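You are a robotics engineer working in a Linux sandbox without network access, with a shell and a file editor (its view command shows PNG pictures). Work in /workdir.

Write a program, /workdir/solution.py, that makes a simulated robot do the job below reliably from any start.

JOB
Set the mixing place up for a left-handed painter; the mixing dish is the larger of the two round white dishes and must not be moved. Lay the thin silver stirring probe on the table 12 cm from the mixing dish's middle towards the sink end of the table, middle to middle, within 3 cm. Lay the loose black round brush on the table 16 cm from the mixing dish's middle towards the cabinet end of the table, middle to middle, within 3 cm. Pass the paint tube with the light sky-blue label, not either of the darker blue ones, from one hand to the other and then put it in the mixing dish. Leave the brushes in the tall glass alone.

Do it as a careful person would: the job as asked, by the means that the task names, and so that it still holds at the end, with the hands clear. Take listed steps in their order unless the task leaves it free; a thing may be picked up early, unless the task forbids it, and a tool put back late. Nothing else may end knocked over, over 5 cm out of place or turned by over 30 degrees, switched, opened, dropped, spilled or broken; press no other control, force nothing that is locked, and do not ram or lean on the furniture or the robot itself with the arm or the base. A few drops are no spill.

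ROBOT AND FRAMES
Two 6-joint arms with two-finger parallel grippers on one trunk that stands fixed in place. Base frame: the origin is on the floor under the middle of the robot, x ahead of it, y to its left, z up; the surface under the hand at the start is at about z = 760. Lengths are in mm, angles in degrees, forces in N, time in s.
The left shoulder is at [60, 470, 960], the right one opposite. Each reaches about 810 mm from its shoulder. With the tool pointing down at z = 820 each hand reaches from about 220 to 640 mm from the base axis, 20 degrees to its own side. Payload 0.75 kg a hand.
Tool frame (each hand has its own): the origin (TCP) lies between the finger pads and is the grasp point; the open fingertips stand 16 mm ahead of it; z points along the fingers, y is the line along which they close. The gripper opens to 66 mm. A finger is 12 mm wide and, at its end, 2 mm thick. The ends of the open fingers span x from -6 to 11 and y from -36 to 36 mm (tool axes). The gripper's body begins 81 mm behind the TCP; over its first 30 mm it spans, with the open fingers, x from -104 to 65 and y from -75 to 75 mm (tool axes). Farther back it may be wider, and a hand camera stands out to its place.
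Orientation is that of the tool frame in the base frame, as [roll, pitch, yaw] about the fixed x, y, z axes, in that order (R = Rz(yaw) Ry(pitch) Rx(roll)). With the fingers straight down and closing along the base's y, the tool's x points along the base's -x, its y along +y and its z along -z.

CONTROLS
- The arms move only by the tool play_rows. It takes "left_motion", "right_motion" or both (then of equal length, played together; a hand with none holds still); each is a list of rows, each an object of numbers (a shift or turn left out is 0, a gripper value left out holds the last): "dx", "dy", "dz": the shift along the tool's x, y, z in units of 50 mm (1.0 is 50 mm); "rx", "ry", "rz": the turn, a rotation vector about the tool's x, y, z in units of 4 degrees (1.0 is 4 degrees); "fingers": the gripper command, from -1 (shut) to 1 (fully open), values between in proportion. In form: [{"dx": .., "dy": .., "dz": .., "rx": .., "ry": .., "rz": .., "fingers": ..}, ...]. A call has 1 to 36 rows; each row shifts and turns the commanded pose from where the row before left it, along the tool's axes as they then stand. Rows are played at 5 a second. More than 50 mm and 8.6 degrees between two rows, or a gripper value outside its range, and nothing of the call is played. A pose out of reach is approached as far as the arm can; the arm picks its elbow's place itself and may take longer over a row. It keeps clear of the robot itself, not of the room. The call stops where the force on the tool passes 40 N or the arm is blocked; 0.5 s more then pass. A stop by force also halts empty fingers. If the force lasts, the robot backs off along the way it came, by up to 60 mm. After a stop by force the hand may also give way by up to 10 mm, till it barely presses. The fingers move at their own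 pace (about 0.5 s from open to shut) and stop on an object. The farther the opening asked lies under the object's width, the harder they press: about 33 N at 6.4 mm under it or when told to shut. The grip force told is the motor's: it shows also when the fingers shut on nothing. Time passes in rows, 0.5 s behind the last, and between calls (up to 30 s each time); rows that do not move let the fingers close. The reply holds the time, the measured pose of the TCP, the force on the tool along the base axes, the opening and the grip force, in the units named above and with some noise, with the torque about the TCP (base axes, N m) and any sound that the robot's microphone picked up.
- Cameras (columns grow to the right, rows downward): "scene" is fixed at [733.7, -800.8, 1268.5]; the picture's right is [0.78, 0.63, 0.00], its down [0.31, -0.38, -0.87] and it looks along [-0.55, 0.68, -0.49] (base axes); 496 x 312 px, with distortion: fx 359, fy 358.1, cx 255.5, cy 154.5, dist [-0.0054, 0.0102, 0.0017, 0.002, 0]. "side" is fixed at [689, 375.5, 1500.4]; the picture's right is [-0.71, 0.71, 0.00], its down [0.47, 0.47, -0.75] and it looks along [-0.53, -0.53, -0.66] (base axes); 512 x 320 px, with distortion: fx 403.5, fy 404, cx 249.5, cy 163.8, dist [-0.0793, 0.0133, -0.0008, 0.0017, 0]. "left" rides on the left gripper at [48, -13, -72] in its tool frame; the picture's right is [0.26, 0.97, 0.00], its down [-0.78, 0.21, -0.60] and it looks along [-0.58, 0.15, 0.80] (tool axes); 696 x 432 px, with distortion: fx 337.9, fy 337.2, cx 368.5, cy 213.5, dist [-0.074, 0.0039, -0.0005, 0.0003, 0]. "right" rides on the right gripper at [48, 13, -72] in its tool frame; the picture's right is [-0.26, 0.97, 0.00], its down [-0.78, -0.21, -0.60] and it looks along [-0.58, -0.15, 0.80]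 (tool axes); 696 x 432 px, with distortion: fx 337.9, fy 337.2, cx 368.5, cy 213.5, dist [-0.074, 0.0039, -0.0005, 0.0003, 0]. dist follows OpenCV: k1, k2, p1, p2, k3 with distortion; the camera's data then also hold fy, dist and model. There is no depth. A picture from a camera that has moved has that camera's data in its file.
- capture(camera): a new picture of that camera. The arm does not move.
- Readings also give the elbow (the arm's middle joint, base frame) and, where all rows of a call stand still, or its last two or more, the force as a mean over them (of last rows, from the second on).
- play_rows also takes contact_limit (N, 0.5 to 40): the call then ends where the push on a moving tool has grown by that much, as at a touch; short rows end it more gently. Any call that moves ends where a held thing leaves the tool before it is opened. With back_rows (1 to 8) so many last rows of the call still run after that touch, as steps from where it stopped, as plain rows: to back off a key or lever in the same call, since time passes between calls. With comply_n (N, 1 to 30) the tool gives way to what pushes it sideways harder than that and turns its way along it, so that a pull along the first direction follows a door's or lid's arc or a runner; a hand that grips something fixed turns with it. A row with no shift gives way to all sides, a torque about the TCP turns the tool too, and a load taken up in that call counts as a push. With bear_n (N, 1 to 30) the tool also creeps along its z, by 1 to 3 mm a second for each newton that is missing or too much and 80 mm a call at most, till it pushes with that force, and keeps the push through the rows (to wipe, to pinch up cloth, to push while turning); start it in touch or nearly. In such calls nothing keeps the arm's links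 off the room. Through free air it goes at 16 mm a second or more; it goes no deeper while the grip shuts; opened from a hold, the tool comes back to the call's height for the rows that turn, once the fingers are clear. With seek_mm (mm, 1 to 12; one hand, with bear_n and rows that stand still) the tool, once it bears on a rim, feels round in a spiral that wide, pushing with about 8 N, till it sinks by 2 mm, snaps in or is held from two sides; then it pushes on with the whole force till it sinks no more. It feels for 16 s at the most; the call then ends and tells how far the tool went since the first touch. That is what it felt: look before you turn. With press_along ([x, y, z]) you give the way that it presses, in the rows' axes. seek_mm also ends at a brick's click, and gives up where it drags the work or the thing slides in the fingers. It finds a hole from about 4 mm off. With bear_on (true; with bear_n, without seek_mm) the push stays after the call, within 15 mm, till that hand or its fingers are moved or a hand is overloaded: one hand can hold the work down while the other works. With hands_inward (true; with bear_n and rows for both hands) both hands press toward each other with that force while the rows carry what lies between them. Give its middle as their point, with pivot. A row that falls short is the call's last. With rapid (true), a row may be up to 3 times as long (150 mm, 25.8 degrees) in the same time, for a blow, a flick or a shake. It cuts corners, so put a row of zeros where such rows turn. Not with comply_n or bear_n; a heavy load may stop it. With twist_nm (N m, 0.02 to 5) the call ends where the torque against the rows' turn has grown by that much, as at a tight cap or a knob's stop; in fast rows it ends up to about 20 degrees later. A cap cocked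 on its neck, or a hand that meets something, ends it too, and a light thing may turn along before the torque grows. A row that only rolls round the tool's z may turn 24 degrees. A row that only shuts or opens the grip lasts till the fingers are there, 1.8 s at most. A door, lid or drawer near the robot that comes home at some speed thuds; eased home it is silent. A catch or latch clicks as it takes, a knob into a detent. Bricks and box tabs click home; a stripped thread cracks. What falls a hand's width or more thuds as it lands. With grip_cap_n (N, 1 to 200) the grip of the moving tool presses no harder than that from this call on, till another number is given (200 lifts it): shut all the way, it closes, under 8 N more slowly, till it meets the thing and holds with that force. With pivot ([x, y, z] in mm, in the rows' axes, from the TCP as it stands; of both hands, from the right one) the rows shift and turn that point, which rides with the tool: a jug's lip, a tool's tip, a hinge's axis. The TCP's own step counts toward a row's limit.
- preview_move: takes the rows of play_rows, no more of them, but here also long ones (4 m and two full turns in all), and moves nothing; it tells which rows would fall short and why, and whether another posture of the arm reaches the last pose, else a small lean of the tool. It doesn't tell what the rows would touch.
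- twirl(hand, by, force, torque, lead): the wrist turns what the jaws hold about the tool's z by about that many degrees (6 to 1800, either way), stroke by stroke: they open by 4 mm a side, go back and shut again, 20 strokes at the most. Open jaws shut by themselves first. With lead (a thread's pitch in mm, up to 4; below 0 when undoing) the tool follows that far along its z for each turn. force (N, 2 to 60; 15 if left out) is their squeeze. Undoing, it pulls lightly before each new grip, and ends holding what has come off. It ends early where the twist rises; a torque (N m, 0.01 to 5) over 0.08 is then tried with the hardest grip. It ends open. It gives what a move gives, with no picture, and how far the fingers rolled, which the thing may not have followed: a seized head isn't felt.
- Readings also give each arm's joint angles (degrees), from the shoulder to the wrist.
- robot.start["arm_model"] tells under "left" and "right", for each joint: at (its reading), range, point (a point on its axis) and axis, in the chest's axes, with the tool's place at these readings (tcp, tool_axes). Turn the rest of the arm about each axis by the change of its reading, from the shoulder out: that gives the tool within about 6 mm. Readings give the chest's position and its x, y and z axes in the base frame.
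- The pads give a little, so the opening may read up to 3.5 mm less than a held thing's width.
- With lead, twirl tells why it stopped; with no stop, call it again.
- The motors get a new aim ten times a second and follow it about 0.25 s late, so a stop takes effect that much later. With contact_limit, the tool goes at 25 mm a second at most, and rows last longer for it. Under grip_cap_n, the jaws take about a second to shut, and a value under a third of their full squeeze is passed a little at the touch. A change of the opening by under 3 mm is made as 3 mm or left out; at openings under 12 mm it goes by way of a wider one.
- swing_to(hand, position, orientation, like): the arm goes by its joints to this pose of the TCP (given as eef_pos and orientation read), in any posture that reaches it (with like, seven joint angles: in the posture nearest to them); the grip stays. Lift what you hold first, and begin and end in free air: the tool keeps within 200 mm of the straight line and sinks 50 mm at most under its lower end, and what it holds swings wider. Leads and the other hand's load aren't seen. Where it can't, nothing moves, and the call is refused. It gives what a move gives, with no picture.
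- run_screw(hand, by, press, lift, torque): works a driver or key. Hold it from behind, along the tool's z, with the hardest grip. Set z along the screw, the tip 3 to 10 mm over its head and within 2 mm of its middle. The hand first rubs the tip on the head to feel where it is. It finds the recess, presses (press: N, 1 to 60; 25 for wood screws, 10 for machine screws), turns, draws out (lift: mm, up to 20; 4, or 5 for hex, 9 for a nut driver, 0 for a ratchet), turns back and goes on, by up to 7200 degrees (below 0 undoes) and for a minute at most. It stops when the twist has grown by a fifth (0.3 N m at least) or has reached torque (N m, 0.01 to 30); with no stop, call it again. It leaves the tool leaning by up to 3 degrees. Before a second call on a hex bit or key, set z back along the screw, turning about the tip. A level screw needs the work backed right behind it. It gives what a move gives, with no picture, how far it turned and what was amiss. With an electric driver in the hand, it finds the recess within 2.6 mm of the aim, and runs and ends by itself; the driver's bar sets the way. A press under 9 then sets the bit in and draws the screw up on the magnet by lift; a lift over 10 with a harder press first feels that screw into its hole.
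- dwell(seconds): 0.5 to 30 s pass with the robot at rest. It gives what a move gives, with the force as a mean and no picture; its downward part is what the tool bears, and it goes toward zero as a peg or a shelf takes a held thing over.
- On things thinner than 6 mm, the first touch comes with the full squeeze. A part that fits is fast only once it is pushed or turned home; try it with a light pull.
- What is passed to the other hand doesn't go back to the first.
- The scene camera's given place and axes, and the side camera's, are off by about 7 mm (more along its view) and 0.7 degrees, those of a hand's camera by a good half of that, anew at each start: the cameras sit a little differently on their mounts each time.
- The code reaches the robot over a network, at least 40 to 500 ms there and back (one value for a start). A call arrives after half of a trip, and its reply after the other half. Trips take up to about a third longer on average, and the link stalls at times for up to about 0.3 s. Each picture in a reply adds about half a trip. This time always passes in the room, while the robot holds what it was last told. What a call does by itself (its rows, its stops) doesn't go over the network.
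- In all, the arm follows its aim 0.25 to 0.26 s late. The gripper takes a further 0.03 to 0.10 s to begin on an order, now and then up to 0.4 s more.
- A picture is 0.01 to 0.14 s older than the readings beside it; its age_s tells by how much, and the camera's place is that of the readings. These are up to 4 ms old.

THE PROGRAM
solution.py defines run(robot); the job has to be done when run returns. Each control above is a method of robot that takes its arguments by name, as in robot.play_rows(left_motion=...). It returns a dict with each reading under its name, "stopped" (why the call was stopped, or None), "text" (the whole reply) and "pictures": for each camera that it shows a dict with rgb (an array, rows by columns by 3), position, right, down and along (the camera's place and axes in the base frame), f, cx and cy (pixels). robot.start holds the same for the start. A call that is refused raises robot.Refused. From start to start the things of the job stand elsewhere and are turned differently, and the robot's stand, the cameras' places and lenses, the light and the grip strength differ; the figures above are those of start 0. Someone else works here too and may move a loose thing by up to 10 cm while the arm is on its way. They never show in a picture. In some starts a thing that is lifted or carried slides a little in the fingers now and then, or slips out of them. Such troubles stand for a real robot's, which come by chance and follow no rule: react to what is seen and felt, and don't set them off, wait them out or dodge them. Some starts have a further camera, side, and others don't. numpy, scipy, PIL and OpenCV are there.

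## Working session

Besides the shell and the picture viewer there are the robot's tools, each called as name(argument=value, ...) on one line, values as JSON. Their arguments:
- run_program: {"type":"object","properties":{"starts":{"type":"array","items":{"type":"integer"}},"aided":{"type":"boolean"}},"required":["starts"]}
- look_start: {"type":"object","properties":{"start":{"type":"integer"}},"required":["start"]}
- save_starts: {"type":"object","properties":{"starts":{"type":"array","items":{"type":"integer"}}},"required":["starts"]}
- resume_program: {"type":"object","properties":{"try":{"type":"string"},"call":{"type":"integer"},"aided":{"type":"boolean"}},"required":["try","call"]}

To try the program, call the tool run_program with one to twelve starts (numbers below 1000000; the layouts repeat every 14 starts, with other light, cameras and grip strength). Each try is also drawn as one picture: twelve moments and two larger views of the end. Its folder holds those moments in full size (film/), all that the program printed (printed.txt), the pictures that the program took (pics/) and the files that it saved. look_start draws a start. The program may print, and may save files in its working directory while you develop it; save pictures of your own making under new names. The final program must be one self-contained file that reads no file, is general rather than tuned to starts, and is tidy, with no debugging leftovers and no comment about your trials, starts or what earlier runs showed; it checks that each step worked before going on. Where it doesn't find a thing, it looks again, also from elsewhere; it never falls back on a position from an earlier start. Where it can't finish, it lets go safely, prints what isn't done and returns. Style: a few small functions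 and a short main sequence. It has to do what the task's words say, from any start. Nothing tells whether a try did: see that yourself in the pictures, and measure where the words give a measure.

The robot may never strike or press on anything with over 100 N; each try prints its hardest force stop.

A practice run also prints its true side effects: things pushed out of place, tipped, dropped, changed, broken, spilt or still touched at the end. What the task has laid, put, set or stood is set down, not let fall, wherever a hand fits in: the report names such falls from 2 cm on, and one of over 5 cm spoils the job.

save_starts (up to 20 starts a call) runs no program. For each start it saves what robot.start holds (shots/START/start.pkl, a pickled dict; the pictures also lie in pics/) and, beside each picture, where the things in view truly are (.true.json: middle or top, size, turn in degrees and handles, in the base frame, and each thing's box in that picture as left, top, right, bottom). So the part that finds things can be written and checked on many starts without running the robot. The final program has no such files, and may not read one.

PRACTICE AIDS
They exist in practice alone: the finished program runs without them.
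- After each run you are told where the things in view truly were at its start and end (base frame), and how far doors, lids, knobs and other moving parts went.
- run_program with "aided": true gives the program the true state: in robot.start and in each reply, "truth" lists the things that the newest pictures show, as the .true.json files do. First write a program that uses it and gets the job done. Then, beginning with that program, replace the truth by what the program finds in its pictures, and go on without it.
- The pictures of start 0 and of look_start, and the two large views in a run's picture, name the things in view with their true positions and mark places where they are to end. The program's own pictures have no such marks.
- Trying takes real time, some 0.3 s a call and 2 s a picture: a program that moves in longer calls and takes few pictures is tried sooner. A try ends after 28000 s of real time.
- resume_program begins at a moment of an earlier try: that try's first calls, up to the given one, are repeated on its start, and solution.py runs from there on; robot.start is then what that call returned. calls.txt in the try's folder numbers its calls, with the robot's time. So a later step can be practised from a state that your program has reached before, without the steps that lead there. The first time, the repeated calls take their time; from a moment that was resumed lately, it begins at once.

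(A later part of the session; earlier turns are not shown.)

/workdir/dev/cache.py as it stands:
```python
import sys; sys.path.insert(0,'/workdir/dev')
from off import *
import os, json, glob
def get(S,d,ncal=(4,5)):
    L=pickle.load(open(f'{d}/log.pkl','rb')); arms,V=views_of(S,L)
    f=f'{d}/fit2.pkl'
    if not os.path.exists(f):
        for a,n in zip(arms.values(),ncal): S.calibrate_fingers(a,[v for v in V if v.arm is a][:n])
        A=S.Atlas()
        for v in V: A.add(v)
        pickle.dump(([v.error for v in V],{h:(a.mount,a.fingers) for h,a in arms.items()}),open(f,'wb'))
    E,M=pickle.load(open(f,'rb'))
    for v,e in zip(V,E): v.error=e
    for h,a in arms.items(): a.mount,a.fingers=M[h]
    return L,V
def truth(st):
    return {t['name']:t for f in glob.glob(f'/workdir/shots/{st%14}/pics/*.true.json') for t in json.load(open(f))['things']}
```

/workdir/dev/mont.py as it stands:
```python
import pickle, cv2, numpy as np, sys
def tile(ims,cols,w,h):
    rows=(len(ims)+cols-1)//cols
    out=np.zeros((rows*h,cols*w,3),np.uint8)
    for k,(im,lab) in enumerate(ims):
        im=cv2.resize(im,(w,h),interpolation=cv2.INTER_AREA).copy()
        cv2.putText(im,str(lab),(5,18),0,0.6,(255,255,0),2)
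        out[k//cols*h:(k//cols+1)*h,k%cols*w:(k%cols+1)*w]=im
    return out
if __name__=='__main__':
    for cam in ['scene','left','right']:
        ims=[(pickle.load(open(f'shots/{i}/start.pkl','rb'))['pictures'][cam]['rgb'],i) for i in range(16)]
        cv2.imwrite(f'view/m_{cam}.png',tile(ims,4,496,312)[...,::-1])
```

run_program(starts=[300,301,302,303,304,305,306,307,308,309,310,311])

```text
start 300: the program ran to its end; ended at 266 s after 166 calls; force stops 0; side effects: none; picture: runs/021_start300/film.png
truly, at the start (base frame, mm): stirring probe middle [379.0, -201.0, 764.0], turned 0.0 degrees; painting table middle [600.0, -500.0, 380.0], turned -90.0 degrees; round brush middle [363.0, -330.0, 764.0], turned 0.0 degrees; cerulean blue tube middle [450.0, -258.0, 768.0], turned -112.0 degrees; mixing dish middle [365.0, 30.0, 773.0], turned -90.0 degrees; cerulean blue tube cap middle [485.0, -272.0, 770.0], turned -112.0 degrees; arylide yellow deep half pan middle [567.0, -383.0, 765.0], turned 4.0 degrees; quinacridone gold half pan middle [548.0, -440.0, 765.0], turned 12.0 degrees; quinacridone burnt orange half pan middle [564.0, -425.0, 765.0], turned -56.0 degrees; quinacridone red half pan middle [566.0, -451.0, 765.0], turned -98.0 degrees; naphthol red half pan middle [558.0, -470.0, 765.0], turned -92.0 degrees; arylide yellow deep tube middle [624.0, -387.0, 768.0], turned -105.0 degrees; quinacridone burnt orange tube middle [617.0, -428.0, 768.0], turned -97.0 degrees; alizarin crimson half pan middle [558.0, -491.0, 765.0], turned -91.0 degrees; quinacridone red tube middle [614.0, -450.0, 768.0], turned -97.0 degrees; arylide yellow deep tube cap middle [660.0, -396.0, 771.0], turned -105.0 degrees
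truly, at the end (base frame, mm): stirring probe middle [363.0, 150.0, 763.0], turned 0.0 degrees; painting table middle [600.0, -500.0, 380.0], turned -90.0 degrees; round brush middle [363.0, -132.0, 764.0], turned 0.0 degrees; cerulean blue tube middle [368.0, 28.0, 776.0], turned -149.0 degrees; mixing dish middle [365.0, 30.0, 773.0], turned -90.0 degrees; sponge middle [570.0, 397.0, 926.0]; cerulean blue tube cap middle [349.0, 60.0, 774.0], turned -149.0 degrees; arylide yellow deep half pan middle [567.0, -383.0, 765.0], turned 4.0 degrees; quinacridone gold half pan middle [548.0, -440.0, 765.0], turned 12.0 degrees; quinacridone burnt orange half pan middle [564.0, -425.0, 765.0], turned -56.0 degrees; quinacridone red half pan middle [566.0, -451.0, 765.0], turned -98.0 degrees; mister button middle [695.0, 190.0, 871.0], slid to -0.0 (shut 0.0, open 6.0); naphthol red half pan middle [558.0, -470.0, 765.0], turned -92.0 degrees; mister pump head middle [695.0, 190.0, 813.0], turned -90.0 degrees; alizarin crimson half pan middle [558.0, -491.0, 765.0], turned -91.0 degrees; arylide yellow deep tube middle [624.0, -387.0, 768.0], turned -105.0 degrees
truly, parts that move: mister button slides from 0 (shut) to 6 (open) mm: -0 at the start, -0 to -0 on the way, -0 at the end; fan speed dial turns from 0 (shut) to 120 (open) degrees: 0 at the start, 0 to 0 on the way, 0 at the end; fan vanes turns from 0 (shut) to 180 (open) degrees: 0 at the start, 0 to 0 on the way, 0 at the end
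The mixing place is set up.
cpu 50 pics 40 calls 126 t 266.3

start 301: the program ran to its end; ended at 233 s after 167 calls; force stops 0; side effects: none; picture: runs/021_start301/film.png
truly, at the start (base frame, mm): stirring probe middle [475.0, -252.0, 764.0], turned 0.0 degrees; painting table middle [650.0, -550.0, 380.0], turned -90.0 degrees; round brush middle [355.0, -450.0, 764.0], turned 0.0 degrees; cerulean blue tube middle [259.0, -382.0, 768.0], turned 79.0 degrees; mixing dish middle [464.0, -80.0, 773.0], turned -90.0 degrees; cerulean blue tube cap middle [223.0, -375.0, 770.0], turned 79.0 degrees; arylide yellow deep half pan middle [617.0, -433.0, 765.0], turned 4.0 degrees; quinacridone gold half pan middle [598.0, -490.0, 765.0], turned 12.0 degrees; quinacridone burnt orange half pan middle [614.0, -475.0, 765.0], turned -55.0 degrees; quinacridone red half pan middle [616.0, -500.0, 765.0], turned -98.0 degrees; naphthol red half pan middle [608.0, -520.0, 765.0], turned -92.0 degrees; alizarin crimson half pan middle [608.0, -541.0, 765.0], turned -91.0 degrees; ultramarine blue half pan middle [607.0, -568.0, 765.0], turned -84.0 degrees
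truly, at the end (base frame, mm): stirring probe middle [463.0, 40.0, 763.0], turned 0.0 degrees; painting table middle [650.0, -550.0, 380.0], turned -90.0 degrees; round brush middle [464.0, -242.0, 764.0], turned 0.0 degrees; cerulean blue tube middle [464.0, -77.0, 775.0], turned -152.0 degrees; mixing dish middle [464.0, -80.0, 773.0], turned -90.0 degrees; sponge middle [620.0, 347.0, 926.0]; arylide yellow deep half pan middle [617.0, -433.0, 765.0], turned 4.0 degrees; quinacridone gold half pan middle [598.0, -490.0, 765.0], turned 12.0 degrees; quinacridone burnt orange half pan middle [614.0, -475.0, 765.0], turned -55.0 degrees; quinacridone red half pan middle [616.0, -500.0, 765.0], turned -98.0 degrees; naphthol red half pan middle [608.0, -520.0, 765.0], turned -92.0 degrees; arylide yellow deep tube middle [674.0, -436.0, 768.0], turned -105.0 degrees; quinacridone burnt orange tube middle [667.0, -478.0, 768.0], turned -97.0 degrees; quinacridone red tube middle [664.0, -500.0, 768.0], turned -97.0 degrees; ultramarine blue half pan middle [607.0, -568.0, 765.0], turned -84.0 degrees; naphthol red tube middle [662.0, -522.0, 768.0], turned -96.0 degrees
truly, parts that move: mister button slides from 0 (shut) to 6 (open) mm: -0 at the start, -0 to -0 on the way, -0 at the end
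The mixing place is set up.
cpu 50 pics 40 calls 127 t 232.9

start 302: the program ran to its end; ended at 305 s after 164 calls; force stops 0; side effects: none; picture: runs/021_start302/film.png
truly, at the start (base frame, mm): stirring probe middle [464.0, -165.0, 764.0], turned 0.0 degrees; painting table middle [600.0, -500.0, 380.0], turned -90.0 degrees; round brush middle [455.0, -315.0, 764.0], turned 0.0 degrees; cerulean blue tube middle [325.0, -292.0, 768.0], turned -155.0 degrees; mixing dish middle [374.0, 24.0, 773.0], turned -90.0 degrees; cerulean blue tube cap middle [341.0, -325.0, 770.0], turned -155.0 degrees; arylide yellow deep half pan middle [567.0, -383.0, 765.0], turned 4.0 degrees; quinacridone gold half pan middle [548.0, -440.0, 765.0], turned 12.0 degrees; quinacridone burnt orange half pan middle [564.0, -425.0, 765.0], turned -56.0 degrees
truly, at the end (base frame, mm): stirring probe middle [371.0, 145.0, 763.0], turned -180.0 degrees; painting table middle [600.0, -500.0, 380.0], turned -90.0 degrees; round brush middle [373.0, -138.0, 764.0], turned 0.0 degrees; cerulean blue tube middle [376.0, 22.0, 777.0], turned -145.0 degrees; mixing dish middle [374.0, 24.0, 773.0], turned -90.0 degrees; sponge middle [570.0, 397.0, 926.0]; cerulean blue tube cap middle [355.0, 53.0, 775.0], turned -145.0 degrees; arylide yellow deep half pan middle [567.0, -383.0, 765.0], turned 4.0 degrees; quinacridone gold half pan middle [548.0, -440.0, 765.0], turned 12.0 degrees; quinacridone burnt orange half pan middle [564.0, -425.0, 765.0], turned -56.0 degrees; quinacridone red half pan middle [566.0, -451.0, 765.0], turned -98.0 degrees; naphthol red half pan middle [558.0, -470.0, 765.0], turned -92.0 degrees; mister button middle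 [695.0, 190.0, 871.0], slid to -0.0 (shut 0.0, open 6.0); alizarin crimson half pan middle [558.0, -491.0, 765.0], turned -91.0 degrees; arylide yellow deep tube middle [624.0, -387.0, 768.0], turned -105.0 degrees; mister pump head middle [695.0, 190.0, 813.0], turned -90.0 degrees
truly, parts that move: mister button slides from 0 (shut) to 6 (open) mm: -0 at the start, -0 to -0 on the way, -0 at the end
The mixing place is set up.
cpu 50 pics 40 calls 124 t 304.3

start 303: the program ran to its end; ended at 249 s after 172 calls; force stops 0; side effects: none; picture: runs/021_start303/film.png
truly, at the start (base frame, mm): stirring probe middle [471.0, -238.0, 764.0], turned 0.0 degrees; painting table middle [600.0, -500.0, 380.0], turned -90.0 degrees; round brush middle [423.0, -471.0, 764.0], turned 0.0 degrees; cerulean blue tube middle [228.0, -363.0, 768.0], turned 123.0 degrees; mixing dish middle [371.0, -80.0, 773.0], turned -90.0 degrees; cerulean blue tube cap middle [197.0, -383.0, 770.0], turned 123.0 degrees; quinacridone gold half pan middle [548.0, -440.0, 765.0], turned 12.0 degrees; arylide yellow deep half pan middle [567.0, -383.0, 765.0], turned 4.0 degrees; quinacridone burnt orange half pan middle [564.0, -425.0, 765.0], turned -55.0 degrees; naphthol red half pan middle [558.0, -470.0, 765.0], turned -92.0 degrees; quinacridone red half pan middle [566.0, -450.0, 765.0], turned -98.0 degrees; alizarin crimson half pan middle [558.0, -491.0, 765.0], turned -91.0 degrees; ultramarine blue half pan middle [557.0, -518.0, 765.0], turned -84.0 degrees; french ultramarine half pan middle [553.0, -542.0, 765.0], turned -84.0 degrees; quinacridone burnt orange tube middle [617.0, -428.0, 768.0], turned -97.0 degrees; arylide yellow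 deep tube middle [624.0, -386.0, 768.0], turned -105.0 degrees
truly, at the end (base frame, mm): stirring probe middle [368.0, 42.0, 763.0], turned 1.0 degrees; painting table middle [600.0, -500.0, 380.0], turned -90.0 degrees; round brush middle [372.0, -242.0, 764.0], turned 0.0 degrees; cerulean blue tube middle [375.0, -82.0, 776.0], turned -149.0 degrees; mixing dish middle [371.0, -80.0, 773.0], turned -90.0 degrees; quinacridone gold half pan middle [548.0, -440.0, 765.0], turned 12.0 degrees; sponge middle [570.0, 397.0, 926.0]; arylide yellow deep half pan middle [567.0, -383.0, 765.0], turned 4.0 degrees; quinacridone burnt orange half pan middle [564.0, -425.0, 765.0], turned -55.0 degrees; quinacridone red half pan middle [566.0, -450.0, 765.0], turned -98.0 degrees; naphthol red half pan middle [558.0, -470.0, 765.0], turned -92.0 degrees; alizarin crimson half pan middle [558.0, -491.0, 765.0], turned -91.0 degrees; ultramarine blue half pan middle [557.0, -518.0, 765.0], turned -84.0 degrees; french ultramarine half pan middle [553.0, -542.0, 765.0], turned -84.0 degrees; arylide yellow deep tube middle [624.0, -386.0, 768.0], turned -105.0 degrees; cerulean blue tube cap middle [356.0, -50.0, 773.0], turned -149.0 degrees
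truly, parts that move: mister button slides from 0 (shut) to 6 (open) mm: -0 at the start, -0 to -0 on the way, -0 at the end; fan speed dial turns from 0 (shut) to 120 (open) degrees: 0 at the start, 0 to 0 on the way, 0 at the end; fan vanes turns from 0 (shut) to 180 (open) degrees: 0 at the start, 0 to 0 on the way, 0 at the end
The mixing place is set up.
cpu 56 pics 40 calls 132 t 248.7

start 304: the program ran to its end; ended at 301 s after 165 calls; force stops 0; side effects: none; picture: runs/021_start304/film.png
truly, at the start (base frame, mm): stirring probe middle [335.0, -187.0, 764.0], turned 0.0 degrees; painting table middle [600.0, -500.0, 380.0], turned -90.0 degrees; round brush middle [335.0, -280.0, 764.0], turned 0.0 degrees; cerulean blue tube middle [228.0, -332.0, 768.0], turned 47.0 degrees; mixing dish middle [315.0, 18.0, 773.0], turned -90.0 degrees; cerulean blue tube cap middle [201.0, -307.0, 770.0], turned 47.0 degrees; mister button middle [695.0, 190.0, 871.0], slid to -0.0 (shut 0.0, open 6.0); mister pump head middle [695.0, 190.0, 813.0], turned -90.0 degrees; arylide yellow deep half pan middle [567.0, -383.0, 765.0], turned 4.0 degrees; quinacridone gold half pan middle [548.0, -440.0, 765.0], turned 12.0 degrees; sponge middle [570.0, 397.0, 926.0]; quinacridone burnt orange half pan middle [564.0, -425.0, 765.0], turned -55.0 degrees; quinacridone red half pan middle [566.0, -450.0, 765.0], turned -98.0 degrees; naphthol red half pan middle [558.0, -470.0, 765.0], turned -92.0 degrees; water mister middle [695.0, 190.0, 808.0], turned -90.0 degrees; alizarin crimson half pan middle [558.0, -491.0, 765.0], turned -91.0 degrees
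truly, at the end (base frame, mm): stirring probe middle [314.0, 139.0, 763.0], turned 0.0 degrees; painting table middle [600.0, -500.0, 380.0], turned -90.0 degrees; round brush middle [315.0, -144.0, 764.0], turned 45.0 degrees; cerulean blue tube middle [316.0, 17.0, 777.0], turned -151.0 degrees; mixing dish middle [315.0, 18.0, 773.0], turned -90.0 degrees; sponge middle [570.0, 397.0, 926.0]; cerulean blue tube cap middle [298.0, 50.0, 779.0], turned -151.0 degrees; arylide yellow deep half pan middle [567.0, -383.0, 765.0], turned 4.0 degrees; quinacridone gold half pan middle [548.0, -440.0, 765.0], turned 12.0 degrees; quinacridone burnt orange half pan middle [564.0, -425.0, 765.0], turned -55.0 degrees; quinacridone red half pan middle [566.0, -450.0, 765.0], turned -98.0 degrees; naphthol red half pan middle [558.0, -470.0, 765.0], turned -92.0 degrees; alizarin crimson half pan middle [558.0, -491.0, 765.0], turned -91.0 degrees; arylide yellow deep tube middle [624.0, -386.0, 768.0], turned -105.0 degrees
truly, parts that move: mister button slides from 0 (shut) to 6 (open) mm: -0 at the start, -0 to -0 on the way, -0 at the end; fan speed dial turns from 0 (shut) to 120 (open) degrees: 0 at the start, 0 to 0 on the way, 0 at the end; fan vanes turns from 0 (shut) to 180 (open) degrees: 0 at the start, 0 to 0 on the way, 0 at the end
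The mixing place is set up.
cpu 54 pics 41 calls 124 t 301.2

start 305: the program ran to its end; ended at 295 s after 170 calls; force stops 0; side effects: none; picture: runs/021_start305/film.png
truly, at the start (base frame, mm): stirring probe middle [443.0, -167.0, 764.0], turned 0.0 degrees; painting table middle [600.0, -400.0, 380.0], turned -90.0 degrees; round brush middle [350.0, -217.0, 764.0], turned 0.0 degrees; cerulean blue tube middle [249.0, -298.0, 768.0], turned 35.0 degrees; mixing dish middle [435.0, 69.0, 773.0], turned -90.0 degrees; cerulean blue tube cap middle [227.0, -268.0, 770.0], turned 35.0 degrees; arylide yellow deep half pan middle [567.0, -283.0, 765.0], turned 4.0 degrees; quinacridone gold half pan middle [548.0, -340.0, 765.0], turned 12.0 degrees; quinacridone burnt orange half pan middle [564.0, -325.0, 765.0], turned -56.0 degrees; quinacridone red half pan middle [566.0, -351.0, 765.0], turned -98.0 degrees; naphthol red half pan middle [558.0, -370.0, 765.0], turned -92.0 degrees; arylide yellow deep tube middle [624.0, -287.0, 768.0], turned -105.0 degrees; alizarin crimson half pan middle [558.0, -391.0, 765.0], turned -91.0 degrees; quinacridone burnt orange tube middle [617.0, -328.0, 768.0], turned -97.0 degrees; quinacridone red tube middle [614.0, -350.0, 768.0], turned -97.0 degrees; ultramarine blue half pan middle [557.0, -418.0, 765.0], turned -84.0 degrees
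truly, at the end (base frame, mm): stirring probe middle [431.0, 188.0, 763.0], turned 0.0 degrees; painting table middle [600.0, -400.0, 380.0], turned -90.0 degrees; round brush middle [434.0, -94.0, 764.0], turned 0.0 degrees; cerulean blue tube middle [438.0, 66.0, 776.0], turned -136.0 degrees; mixing dish middle [435.0, 69.0, 773.0], turned -90.0 degrees; sponge middle [570.0, 497.0, 926.0]; cerulean blue tube cap middle [412.0, 93.0, 773.0], turned -136.0 degrees; mister button middle [695.0, 290.0, 871.0], slid to -0.0 (shut 0.0, open 6.0); mister pump head middle [695.0, 290.0, 813.0], turned -90.0 degrees; quinacridone gold half pan middle [548.0, -340.0, 765.0], turned 12.0 degrees; quinacridone burnt orange half pan middle [564.0, -325.0, 765.0], turned -56.0 degrees; arylide yellow deep half pan middle [567.0, -283.0, 765.0], turned 4.0 degrees; water mister middle [695.0, 290.0, 808.0], turned -90.0 degrees; naphthol red half pan middle [558.0, -370.0, 765.0], turned -92.0 degrees; quinacridone red half pan middle [566.0, -351.0, 765.0], turned -98.0 degrees; alizarin crimson half pan middle [558.0, -391.0, 765.0], turned -91.0 degrees
truly, parts that move: palette tin lid turns from 0 (shut) to 182 (open) degrees: 182 at the start, 182 to 182 on the way, 182 at the end; mister button slides from 0 (shut) to 6 (open) mm: -0 at the start, -0 to -0 on the way, -0 at the end
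The mixing place is set up.
cpu 53 pics 40 calls 130 t 294.9

start 306: the program ran to its end; ended at 326 s after 167 calls; force stops 0; side effects: none; picture: runs/021_start306/film.png
truly, at the start (base frame, mm): stirring probe middle [422.0, -149.0, 764.0], turned 0.0 degrees; painting table middle [600.0, -450.0, 380.0], turned -90.0 degrees; round brush middle [315.0, -251.0, 764.0], turned 0.0 degrees; cerulean blue tube middle [287.0, -193.0, 768.0], turned 157.0 degrees; mixing dish middle [418.0, 53.0, 773.0], turned -90.0 degrees; cerulean blue tube cap middle [272.0, -228.0, 770.0], turned 157.0 degrees; arylide yellow deep half pan middle [567.0, -333.0, 765.0], turned 4.0 degrees; quinacridone gold half pan middle [548.0, -390.0, 765.0], turned 12.0 degrees; quinacridone burnt orange half pan middle [564.0, -375.0, 765.0], turned -56.0 degrees; quinacridone red half pan middle [566.0, -401.0, 765.0], turned -98.0 degrees
truly, at the end (base frame, mm): stirring probe middle [419.0, 172.0, 763.0], turned 0.0 degrees; painting table middle [600.0, -450.0, 380.0], turned -90.0 degrees; round brush middle [418.0, -108.0, 764.0], turned 0.0 degrees; cerulean blue tube middle [421.0, 51.0, 776.0], turned -138.0 degrees; mixing dish middle [418.0, 53.0, 773.0], turned -90.0 degrees; sponge middle [570.0, 447.0, 926.0]; cerulean blue tube cap middle [396.0, 78.0, 773.0], turned -138.0 degrees; arylide yellow deep half pan middle [567.0, -333.0, 765.0], turned 4.0 degrees; quinacridone gold half pan middle [548.0, -390.0, 765.0], turned 12.0 degrees; mister button middle [695.0, 240.0, 871.0], slid to -0.0 (shut 0.0, open 6.0); quinacridone burnt orange half pan middle [564.0, -375.0, 765.0], turned -56.0 degrees; mister pump head middle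 [695.0, 240.0, 813.0], turned -90.0 degrees; quinacridone red half pan middle [566.0, -401.0, 765.0], turned -98.0 degrees; naphthol red half pan middle [558.0, -420.0, 765.0], turned -92.0 degrees; alizarin crimson half pan middle [558.0, -441.0, 765.0], turned -91.0 degrees; water mister middle [695.0, 240.0, 808.0], turned -90.0 degrees
truly, parts that move: mister button slides from 0 (shut) to 6 (open) mm: -0 at the start, -0 to -0 on the way, -0 at the end
The mixing place is set up.
cpu 51 pics 40 calls 127 t 326.1

start 307: the program ran to its end; ended at 265 s after 170 calls; force stops 0; side effects: none; picture: runs/021_start307/film.png
truly, at the start (base frame, mm): stirring probe middle [397.0, -260.0, 764.0], turned 0.0 degrees; painting table middle [650.0, -500.0, 380.0], turned -90.0 degrees; round brush middle [330.0, -523.0, 764.0], turned 0.0 degrees; cerulean blue tube middle [484.0, -254.0, 768.0], turned -14.0 degrees; mixing dish middle [468.0, -2.0, 773.0], turned -90.0 degrees; quinacridone gold half pan middle [598.0, -440.0, 765.0], turned 12.0 degrees; cerulean blue tube cap middle [493.0, -218.0, 770.0], turned -14.0 degrees; quinacridone burnt orange half pan middle [614.0, -425.0, 765.0], turned -56.0 degrees; naphthol red half pan middle [608.0, -470.0, 765.0], turned -92.0 degrees; arylide yellow deep half pan middle [617.0, -383.0, 765.0], turned 4.0 degrees; quinacridone red half pan middle [616.0, -451.0, 765.0], turned -98.0 degrees; alizarin crimson half pan middle [608.0, -491.0, 765.0], turned -91.0 degrees; ultramarine blue half pan middle [607.0, -518.0, 765.0], turned -84.0 degrees; french ultramarine half pan middle [603.0, -542.0, 765.0], turned -84.0 degrees; quinacridone gold tube middle [584.0, -594.0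, 766.0], turned 3.0 degrees; sap green half pan middle [605.0, -562.0, 765.0], turned -92.0 degrees
truly, at the end (base frame, mm): stirring probe middle [464.0, 120.0, 763.0], turned 179.0 degrees; painting table middle [650.0, -500.0, 380.0], turned -90.0 degrees; round brush middle [330.0, -523.0, 764.0], turned 0.0 degrees; cerulean blue tube middle [469.0, -2.0, 777.0], turned -142.0 degrees; mixing dish middle [468.0, -2.0, 773.0], turned -90.0 degrees; sponge middle [620.0, 397.0, 926.0]; arylide yellow deep half pan middle [617.0, -383.0, 765.0], turned 4.0 degrees; quinacridone gold half pan middle [598.0, -440.0, 765.0], turned 12.0 degrees; quinacridone burnt orange half pan middle [614.0, -425.0, 765.0], turned -56.0 degrees; quinacridone red half pan middle [616.0, -451.0, 765.0], turned -98.0 degrees; cerulean blue tube cap middle [446.0, 27.0, 780.0], turned -142.0 degrees; naphthol red half pan middle [608.0, -470.0, 765.0], turned -92.0 degrees; mister button middle [745.0, 190.0, 871.0], slid to -0.0 (shut 0.0, open 6.0); alizarin crimson half pan middle [608.0, -491.0, 765.0], turned -91.0 degrees; arylide yellow deep tube middle [674.0, -387.0, 768.0], turned -105.0 degrees; mister pump head middle [745.0, 190.0, 813.0], turned -90.0 degrees
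truly, parts that move: mister button slides from 0 (shut) to 6 (open) mm: -0 at the start, -0 to -0 on the way, -0 at the end; fan speed dial turns from 0 (shut) to 120 (open) degrees: 0 at the start, 0 to 0 on the way, 0 at the end
round brush: the round brush is not to be seen
Not seen in place: round brush
cpu 93 pics 51 calls 119 t 265.4

start 308: the program ran to its end; ended at 252 s after 171 calls; force stops 0; side effects: none; picture: runs/021_start308/film.png
truly, at the start (base frame, mm): stirring probe middle [365.0, -151.0, 764.0], turned 0.0 degrees; painting table middle [600.0, -500.0, 380.0], turned -90.0 degrees; round brush middle [334.0, -480.0, 764.0], turned 0.0 degrees; cerulean blue tube middle [479.0, -298.0, 768.0], turned -102.0 degrees; mixing dish middle [326.0, -37.0, 773.0], turned -90.0 degrees; cerulean blue tube cap middle [515.0, -306.0, 770.0], turned -102.0 degrees; quinacridone gold half pan middle [548.0, -440.0, 765.0], turned 12.0 degrees; arylide yellow deep half pan middle [567.0, -383.0, 765.0], turned 4.0 degrees; quinacridone burnt orange half pan middle [564.0, -425.0, 765.0], turned -55.0 degrees; quinacridone red half pan middle [566.0, -450.0, 765.0], turned -98.0 degrees; naphthol red half pan middle [558.0, -470.0, 765.0], turned -92.0 degrees; alizarin crimson half pan middle [558.0, -491.0, 765.0], turned -91.0 degrees; ultramarine blue half pan middle [557.0, -518.0, 765.0], turned -84.0 degrees; french ultramarine half pan middle [553.0, -542.0, 765.0], turned -84.0 degrees; arylide yellow deep tube middle [624.0, -386.0, 768.0], turned -105.0 degrees; quinacridone burnt orange tube middle [617.0, -428.0, 768.0], turned -97.0 degrees
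truly, at the end (base frame, mm): stirring probe middle [322.0, 86.0, 763.0], turned 1.0 degrees; painting table middle [600.0, -500.0, 380.0], turned -90.0 degrees; round brush middle [324.0, -197.0, 764.0], turned 1.0 degrees; cerulean blue tube middle [327.0, -42.0, 776.0], turned -153.0 degrees; mixing dish middle [326.0, -39.0, 773.0], turned -88.0 degrees; sponge middle [570.0, 397.0, 926.0]; arylide yellow deep half pan middle [567.0, -383.0, 765.0], turned 4.0 degrees; quinacridone gold half pan middle [548.0, -440.0, 765.0], turned 12.0 degrees; cerulean blue tube cap middle [310.0, -9.0, 774.0], turned -153.0 degrees; quinacridone burnt orange half pan middle [564.0, -425.0, 765.0], turned -55.0 degrees; quinacridone red half pan middle [566.0, -450.0, 765.0], turned -98.0 degrees; naphthol red half pan middle [558.0, -470.0, 765.0], turned -92.0 degrees; alizarin crimson half pan middle [558.0, -491.0, 765.0], turned -91.0 degrees; ultramarine blue half pan middle [557.0, -518.0, 765.0], turned -84.0 degrees; arylide yellow deep tube middle [624.0, -386.0, 768.0], turned -105.0 degrees; quinacridone burnt orange tube middle [617.0, -428.0, 768.0], turned -97.0 degrees
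truly, parts that move: mister button slides from 0 (shut) to 6 (open) mm: -0 at the start, -0 to -0 on the way, -0 at the end; fan vanes turns from 0 (shut) to 180 (open) degrees: 0 at the start, 0 to 0 on the way, 0 at the end; fan speed dial turns from 0 (shut) to 120 (open) degrees: 0 at the start, 0 to 0 on the way, 0 at the end
The mixing place is set up.
cpu 53 pics 40 calls 131 t 251.7

start 309: the program ran to its end; ended at 236 s after 170 calls; force stops 0; side effects: none; picture: runs/021_start309/film.png
truly, at the start (base frame, mm): stirring probe middle [423.0, -211.0, 764.0], turned 0.0 degrees; painting table middle [600.0, -450.0, 380.0], turned -90.0 degrees; round brush middle [431.0, -389.0, 764.0], turned 0.0 degrees; cerulean blue tube middle [406.0, -281.0, 768.0], turned 106.0 degrees; mixing dish middle [429.0, -56.0, 773.0], turned -90.0 degrees; cerulean blue tube cap middle [370.0, -292.0, 770.0], turned 106.0 degrees; quinacridone gold half pan middle [548.0, -390.0, 765.0], turned 12.0 degrees; naphthol red half pan middle [558.0, -420.0, 765.0], turned -92.0 degrees; alizarin crimson half pan middle [558.0, -441.0, 765.0], turned -91.0 degrees; quinacridone burnt orange half pan middle [564.0, -375.0, 765.0], turned -56.0 degrees; quinacridone red half pan middle [566.0, -401.0, 765.0], turned -98.0 degrees; ultramarine blue half pan middle [557.0, -468.0, 765.0], turned -84.0 degrees; french ultramarine half pan middle [553.0, -492.0, 765.0], turned -84.0 degrees; arylide yellow deep half pan middle [567.0, -333.0, 765.0], turned 4.0 degrees; quinacridone gold tube middle [534.0, -544.0, 766.0], turned 3.0 degrees; sap green half pan middle [555.0, -512.0, 765.0], turned -92.0 degrees
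truly, at the end (base frame, mm): stirring probe middle [428.0, 67.0, 763.0], turned 0.0 degrees; painting table middle [600.0, -450.0, 380.0], turned -90.0 degrees; round brush middle [426.0, -218.0, 764.0], turned 1.0 degrees; cerulean blue tube middle [426.0, -48.0, 779.0], turned -145.0 degrees; mixing dish middle [429.0, -56.0, 773.0], turned -90.0 degrees; quinacridone gold half pan middle [548.0, -390.0, 765.0], turned 12.0 degrees; arylide yellow deep half pan middle [567.0, -333.0, 765.0], turned 4.0 degrees; quinacridone burnt orange half pan middle [564.0, -375.0, 765.0], turned -56.0 degrees; sponge middle [570.0, 447.0, 926.0]; quinacridone red half pan middle [566.0, -401.0, 765.0], turned -98.0 degrees; naphthol red half pan middle [558.0, -420.0, 765.0], turned -92.0 degrees; alizarin crimson half pan middle [558.0, -441.0, 765.0], turned -91.0 degrees; ultramarine blue half pan middle [557.0, -468.0, 765.0], turned -84.0 degrees; quinacridone burnt orange tube middle [617.0, -378.0, 768.0], turned -97.0 degrees; arylide yellow deep tube middle [624.0, -337.0, 768.0], turned -105.0 degrees; french ultramarine half pan middle [553.0, -492.0, 765.0], turned -84.0 degrees
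truly, parts that move: mister button slides from 0 (shut) to 6 (open) mm: -0 at the start, -0 to -0 on the way, -0 at the end
The mixing place is set up.
cpu 54 pics 40 calls 130 t 235.7

start 310: the program ran to its end; ended at 285 s after 187 calls; force stops 0; side effects: none; picture: runs/021_start310/film.png
truly, at the start (base frame, mm): stirring probe middle [506.0, -148.0, 764.0], turned 0.0 degrees; painting table middle [600.0, -500.0, 380.0], turned -90.0 degrees; round brush middle [384.0, -376.0, 764.0], turned 0.0 degrees; cerulean blue tube middle [390.0, -284.0, 768.0], turned -30.0 degrees; mixing dish middle [321.0, 8.0, 773.0], turned -90.0 degrees; cerulean blue tube cap middle [409.0, -252.0, 770.0], turned -30.0 degrees; quinacridone gold half pan middle [548.0, -440.0, 765.0], turned 12.0 degrees; arylide yellow deep half pan middle [567.0, -383.0, 765.0], turned 4.0 degrees; quinacridone burnt orange half pan middle [564.0, -425.0, 765.0], turned -55.0 degrees; naphthol red half pan middle [558.0, -470.0, 765.0], turned -92.0 degrees; quinacridone red half pan middle [566.0, -450.0, 765.0], turned -98.0 degrees; alizarin crimson half pan middle [558.0, -491.0, 765.0], turned -91.0 degrees; ultramarine blue half pan middle [557.0, -518.0, 765.0], turned -84.0 degrees; french ultramarine half pan middle [553.0, -542.0, 765.0], turned -84.0 degrees; quinacridone burnt orange tube middle [617.0, -428.0, 768.0], turned -97.0 degrees; quinacridone red tube middle [614.0, -450.0, 768.0], turned -97.0 degrees
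truly, at the end (base frame, mm): stirring probe middle [321.0, 127.0, 763.0], turned -1.0 degrees; painting table middle [600.0, -500.0, 380.0], turned -90.0 degrees; round brush middle [318.0, -154.0, 764.0], turned -30.0 degrees; cerulean blue tube middle [324.0, 6.0, 776.0], turned -150.0 degrees; mixing dish middle [321.0, 8.0, 773.0], turned -90.0 degrees; sponge middle [570.0, 397.0, 926.0]; cerulean blue tube cap middle [305.0, 38.0, 774.0], turned -150.0 degrees; arylide yellow deep half pan middle [567.0, -383.0, 765.0], turned 4.0 degrees; quinacridone gold half pan middle [548.0, -440.0, 765.0], turned 12.0 degrees; quinacridone burnt orange half pan middle [564.0, -425.0, 765.0], turned -55.0 degrees; quinacridone red half pan middle [566.0, -450.0, 765.0], turned -98.0 degrees; naphthol red half pan middle [558.0, -470.0, 765.0], turned -92.0 degrees; alizarin crimson half pan middle [558.0, -491.0, 765.0], turned -91.0 degrees; ultramarine blue half pan middle [557.0, -518.0, 765.0], turned -84.0 degrees; arylide yellow deep tube middle [624.0, -386.0, 768.0], turned -105.0 degrees; quinacridone burnt orange tube middle [617.0, -428.0, 768.0], turned -97.0 degrees
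truly, parts that move: mister button slides from 0 (shut) to 6 (open) mm: -0 at the start, -0 to -0 on the way, -0 at the end
stirring probe: the left hand was stopped: stopped in row 3 (left hand): the held thing left the tool; the commanded pose is now the measured one
The mixing place is set up.
cpu 59 pics 42 calls 145 t 285.1

start 311: the program ran to its end; ended at 245 s after 175 calls; force stops 0; side effects: none; picture: runs/021_start311/film.png
truly, at the start (base frame, mm): stirring probe middle [468.0, -179.0, 764.0], turned 0.0 degrees; painting table middle [650.0, -550.0, 380.0], turned -90.0 degrees; round brush middle [425.0, -472.0, 764.0], turned 0.0 degrees; cerulean blue tube middle [402.0, -543.0, 768.0], turned -156.0 degrees; mixing dish middle [416.0, -44.0, 773.0], turned -90.0 degrees; cerulean blue tube cap middle [417.0, -577.0, 770.0], turned -156.0 degrees; arylide yellow deep half pan middle [617.0, -433.0, 765.0], turned 4.0 degrees; quinacridone gold half pan middle [598.0, -490.0, 765.0], turned 12.0 degrees; quinacridone burnt orange half pan middle [614.0, -475.0, 765.0], turned -55.0 degrees; quinacridone red half pan middle [616.0, -500.0, 765.0], turned -98.0 degrees; naphthol red half pan middle [608.0, -520.0, 765.0], turned -92.0 degrees; alizarin crimson half pan middle [608.0, -541.0, 765.0], turned -91.0 degrees; ultramarine blue half pan middle [607.0, -568.0, 765.0], turned -84.0 degrees; arylide yellow deep tube middle [674.0, -436.0, 768.0], turned -105.0 degrees; quinacridone burnt orange tube middle [667.0, -478.0, 768.0], turned -97.0 degrees
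truly, at the end (base frame, mm): stirring probe middle [418.0, 78.0, 763.0], turned -180.0 degrees; painting table middle [650.0, -550.0, 380.0], turned -90.0 degrees; round brush middle [414.0, -205.0, 764.0], turned 0.0 degrees; cerulean blue tube middle [420.0, -46.0, 776.0], turned -150.0 degrees; mixing dish middle [416.0, -44.0, 773.0], turned -90.0 degrees; sponge middle [620.0, 347.0, 926.0]; arylide yellow deep half pan middle [617.0, -433.0, 765.0], turned 4.0 degrees; quinacridone gold half pan middle [598.0, -490.0, 765.0], turned 12.0 degrees; quinacridone burnt orange half pan middle [614.0, -475.0, 765.0], turned -55.0 degrees; cerulean blue tube cap middle [401.0, -14.0, 773.0], turned -150.0 degrees; quinacridone red half pan middle [616.0, -500.0, 765.0], turned -98.0 degrees; naphthol red half pan middle [608.0, -520.0, 765.0], turned -92.0 degrees; arylide yellow deep tube middle [674.0, -436.0, 768.0], turned -105.0 degrees; alizarin crimson half pan middle [608.0, -541.0, 765.0], turned -91.0 degrees; quinacridone burnt orange tube middle [667.0, -478.0, 768.0], turned -97.0 degrees; quinacridone red tube middle [664.0, -500.0, 768.0], turned -97.0 degrees
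truly, parts that move: mister button slides from 0 (shut) to 6 (open) mm: -0 at the start, -0 to -0 on the way, -0 at the end
The mixing place is set up.
cpu 51 pics 40 calls 135 t 245.1
```

```bash
cd /workdir && cat runs/021_start307/log.txt | head -80 && ls runs/021_start307/pics | head -60 && cat dev/sheet.py && cat dev/t8.py
```

```text
mount left [0.3 0.3 0.6]
mount right [-0.3  3.9  0.3]
survey mixing dish (array([468.5,   3.9]), 176) [0.16, 0.16, 0.9, 0.9]
survey stirring probe (array([ 402.5, -256.2]), 1) [0.18, 0.25, 0.28, 0.08, 0.44]
survey round brush None [1.0, 0.93, 1.01, 0.92, 1.18, 0.94]
survey sky-blue tube (array([ 489.1, -245.9]), 75) [0.27, 0.55, 0.94, 1.09, 0.9, 0.97]
locate stirring probe [ 398.6 -255.8] 1.06 0.18 1.0
  find (array([ 402.6, -255.7]), 1) [(0.18, 1.0), (0.26, 1.0), (0.3, 1.0), (0.11, 0.9), (0.51, 0.81), (0.46, 0.76)]
== rod stirring probe [ -65.9 -379.6]
pick right stirring probe (-10, 0, 0, 0) 0.0
close [-8.2 -0.3] 0.23 0.24 0.72
   approach right [ 1.5 -0.8  2.6] [ 2.1  0.9 17.3]
   eased [ 1.4 -0.9  2.6] [3.  2.  8.1]
gap 5.1 32.7
   lift [2.7 2.2 8.5]
gap right 5.1
carry right [330.   0.] 60 0 6.78
gap right 5.1
dish left [470.6   4.1] 0.13 1.0
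   approach right [0.1 0.3 0.7] [1.9 5.  4.1]
   eased [0.1 0.3 0.3] [-2.2 -1.2  3.5]
   lift [1.8 1.5 6.9]
locate stirring probe [331.3  -2.9] 60.47 0.08 1.0
== rod stirring probe [-139.3 -127. ]
pick left stirring probe (-10, 180, 0, 0) 0.69
close [ 0.1 -1.6] 0.15 0.2 0.74
   approach left [-1.5 -1.1  2.7] [  6.1 -10.2  10.7]
   eased [-1.6 -1.1  2.8] [ 2.9 -4.2  5.2]
gap 5.8 32.6
   lift [ 1.2 -1.6  9.1]
gap left 5.8
carry left [470.6 124.1] -180 0 4.08
gap left 5.8
dish right [471.    1.3] 0.08 1.0
   approach left [-1.8  0.7  0.2] [-5.9  4.4  6.7]
   eased [-1.7  0.6  0.2] [-2.   2.3  5.2]
   lift [ 2.  -2.5 10.2]
locate stirring probe [467.3 125.1] 180.0 0.09 1.0
== rod stirring probe [-3.8  3.8]
mount left [0.3 0.3 0.6]
mount right [-0.3  3.9  0.3]
survey mixing dish (array([469.6,   2.8]), 173) [0.16, 0.16, 0.94, 0.94, 0.96, 0.96]
survey stirring probe (array([466.8, 125. ]), 180) [0.07, 0.2, 0.21, 0.08, 0.08, 0.22]
survey round brush None [0.96, 0.99, 1.02, 0.97, 1.02, 0.97]
survey sky-blue tube (array([ 489.8, -246.8]), 75) [0.32, 0.53, 1.03, 0.99, 1.03]
mount left [0.3 0.3 0.6]
mount right [-0.3  3.9  0.3]
survey mixing dish (array([469.5,   2.8]), -167) [0.15, 0.15]
survey stirring probe (array([467.5, 124.7]), 180) [0.05, 0.18, 0.27, 0.05, 0.05, 0.19]
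survey round brush None [0.48, 0.56, 0.96, 0.95, 1.11, 0.95]
survey sky-blue tube (array([ 489.7, -245.6]), 76) [0.26, 0.53, 1.0, 0.94, 1.0, 0.94]
>>> round brush: the round brush is not to be seen
locate stirring probe [466.5 125. ] 179.65 0.09 1.0
== rod stirring probe [-3.   2.2]
locate sky-blue tube [ 490.5 -244.8] 76.62 0.14 1.0
pick right sky-blue tube (-15, 0, 0, 0) 0.0
close [1.2 3.9] -0.36 0.3 1.0
   approach right [ 0.2 -1.4 -1.2] [-13.6  -6.7   8.3]
   eased [ 0.3 -1.4 -1.2] [-4.  -3.8  7.3]
gap 21.2 32.4
   lift [2.5 1.3 7.4]
gap right 21.2
meeting 370 -90 0 12 25 (-15, 0, 0, 0)
gap right 21.1
held [371.1 -88.6 928.3] [-0.   0.2  1. ]
   approach left [ 0.6 -0.5 -0.7] [-9.5 15.7  2.9]
   eased [ 0.8 -0.7 -0.5] [-5.5  8.4  3.6]
gap left 18.7
gap left 18.7
carry left [469.5   2.8] -228.76 0 0.0
gap left 18.7
dish right [470.    0.8] 0.19 1.0
   approach left [1.1 0.5 1.1] [-9.7  9.8  4.5]
   eased [1.3 0.1 0.4] [-9.1 10.2  1.7]
   lift [ 3.  -3.1 15.5]
locate stirring probe [466.6 125.4] 179.49 0.08 1.0
== rod stirring probe [-3.4  4.7]
locate mixing dish [469.6   4.2] -137.88 0.08 1.0
== tube sky 182.59
goes [2, 11, 1]
000_left.json
000_left.png
000_right.json
000_right.png
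000_scene.json
000_scene.png
000_side.json
000_side.png
002_left.json
002_left.png
004_left.json
004_left.png
006_left.json
006_left.png
009_left.json
009_left.png
013_right.json
013_right.png
015_right.json
015_right.png
017_right.json
017_right.png
019_right.json
019_right.png
022_right.json
022_right.png
026_right.json
026_right.png
031_right.json
031_right.png
040_right.json
040_right.png
045_right.json
045_right.png
046_left.json
046_left.png
058_right.json
058_right.png
064_left.json
064_left.png
074_left.json
074_left.png
079_left.json
079_left.png
080_right.json
080_right.png
092_left.json
092_left.png
094_left.json
094_left.png
097_left.json
097_left.png
099_left.json
099_left.png
101_left.json
101_left.png
105_right.json
105_right.png
107_right.json
107_right.png
import sys; sys.path.insert(0,'/workdir/dev')
from mont import *
import os
d=sys.argv[1]; names=sys.argv[2:]
ims=[(cv2.imread(f'{d}/pics/{n}.png'),n) for n in names]
cv2.imwrite('view/sheet.png',tile(ims,3,522,324))
import sys; sys.path.insert(0,'/workdir/dev')
from cache import *
S=load('a_head','b_view','c_find','d_arm','e_cell','f_handle','g_job')
class R: pass
for st in range(14):
    r=R(); r.start=pickle.load(open(f'shots/{st}/start.pkl','rb')); c=S.Cell(r); T=truth(st)
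    c.ground[:215,:,0]=1; c.ground[:52]=0
    d=np.array(T['mixing dish']['centre'][:2]); c.places[S.DISH]=S.Place(d,0)
    for th,n,o in((S.PROBE,'stirring probe',0),(S.BRUSH,'round brush',0),(S.TUBE,'cerulean blue tube',90)):
        c.places[th]=S.Place(np.array(T[n]['centre'][:2]),T[n]['yaw']+o)
    t0=time.time()
    pl=[p for a in c.arms for p in S.pick_plans(a,S.PROBE,c.places[S.PROBE],c.room(S.PROBE,[0,1]))[:1]]
    c.right.load=S.Grip(S.PROBE,-10,0,0); p=S.relay_plan(c,c.right)
    t1=time.time(); room=c.room(S.PROBE,[0]); g=S.lay_plan(c.left,c.right.load,S.goal_places(S.PROBE,c.goal(S.PROBE),room),room)
    print(st,d,[(q.arm.name,round(q.cost,1),q.grip[1:4]) for q in pl],'relay',p.place,round(p.cost,1),round(t1-t0,1),'goal',g.place,g.lean,round(g.cost,1),round(time.time()-t1,2))
for a in c.arms:
    for sh in((0,0,0),(50,60,-20)): print(a.name,[a.reaches(np.add(p[:3],sh),S.attitude(*p[3:])) for p in c.SURVEY[a.name]])
```

View /workdir/runs/021_start307/film.png

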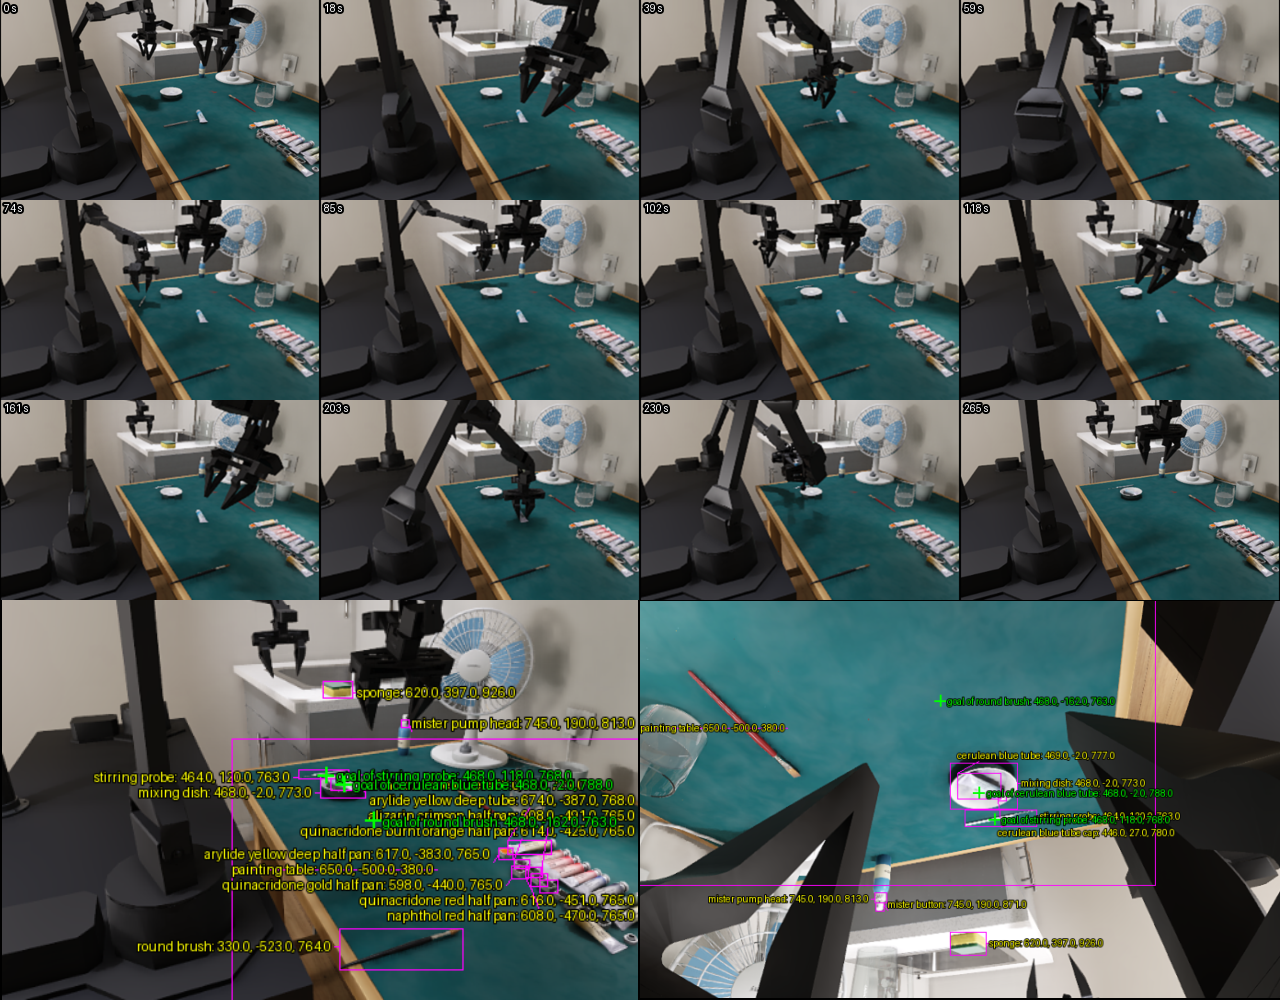

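```bash
cd /workdir && cat dev/cache.py && cat dev/t7.py && ls dev && python dev/sheet.py runs/021_start307 015_right 017_right 019_right 022_right 000_right 000_scene
```

```text
import sys; sys.path.insert(0,'/workdir/dev')
from off import *
import os, json, glob
def get(S,d,ncal=(4,5)):
    L=pickle.load(open(f'{d}/log.pkl','rb')); arms,V=views_of(S,L)
    f=f'{d}/fit2.pkl'
    if not os.path.exists(f):
        for a,n in zip(arms.values(),ncal): S.calibrate_fingers(a,[v for v in V if v.arm is a][:n])
        A=S.Atlas()
        for v in V: A.add(v)
        pickle.dump(([v.error for v in V],{h:(a.mount,a.fingers) for h,a in arms.items()}),open(f,'wb'))
    E,M=pickle.load(open(f,'rb'))
    for v,e in zip(V,E): v.error=e
    for h,a in arms.items(): a.mount,a.fingers=M[h]
    return L,V
def truth(st):
    return {t['name']:t for f in glob.glob(f'/workdir/shots/{st%14}/pics/*.true.json') for t in json.load(open(f))['things']}
import sys; sys.path.insert(0,'/workdir/dev')
from cache import *
S=load('a_head','b_view','c_find','d_arm','e_cell','f_handle','g_job')
class R: pass
for st in range(14):
    r=R(); r.start=pickle.load(open(f'shots/{st}/start.pkl','rb')); c=S.Cell(r); T=truth(st)
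    c.ground[...,0]=1
    d=np.array(T['mixing dish']['centre'][:2]); c.places[S.DISH]=S.Place(d,0)
    c.places[S.PROBE]=S.Place(d+[0,120],0); c.places[S.BRUSH]=S.Place(d+[0,-160],0)
    t=T['cerulean blue tube']; pl=c.places[S.TUBE]=S.Place(np.array(t['centre'][:2]),t['yaw']+90)
    t0=time.time(); plans=S.pick_plans(c.right,S.TUBE,pl,c.room(S.TUBE,[0,1]))[:24]
    ms=[S.meeting(c,c.right,p.grip) for p in plans]
    print(st,d,len(plans),''.join('+' if m else '-' for m in ms),round(time.time()-t0,1),plans[0].grip[1:],end=' ')
    c.right.load=1
    p=next((p for p,m in zip(plans,ms) if m),None)
    if p: m=S.meeting(c,c.right,p.grip); print('     ',c.right.chain.inverse(*m.giving), S.dish_plan(c,c.left,m.take).cost)
ba.py
cache.py
calls.py
collect.py
crops.py
dish_stats.py
f2.py
f3.py
fing.py
geo.py
hook.py
hyp.py
ik1.py
kin.py
main1.py
main2.py
meet_stats.py
mont.py
mos.py
moves.py
o1.py
off.py
sheet.py
summ.py
t1.py
t10.py
t11.py
t12.py
t2.py
t3.py
t4.py
t5.py
t6.py
t7.py
t8.py
t9.py
tex.py
tex2.py
track.py
```

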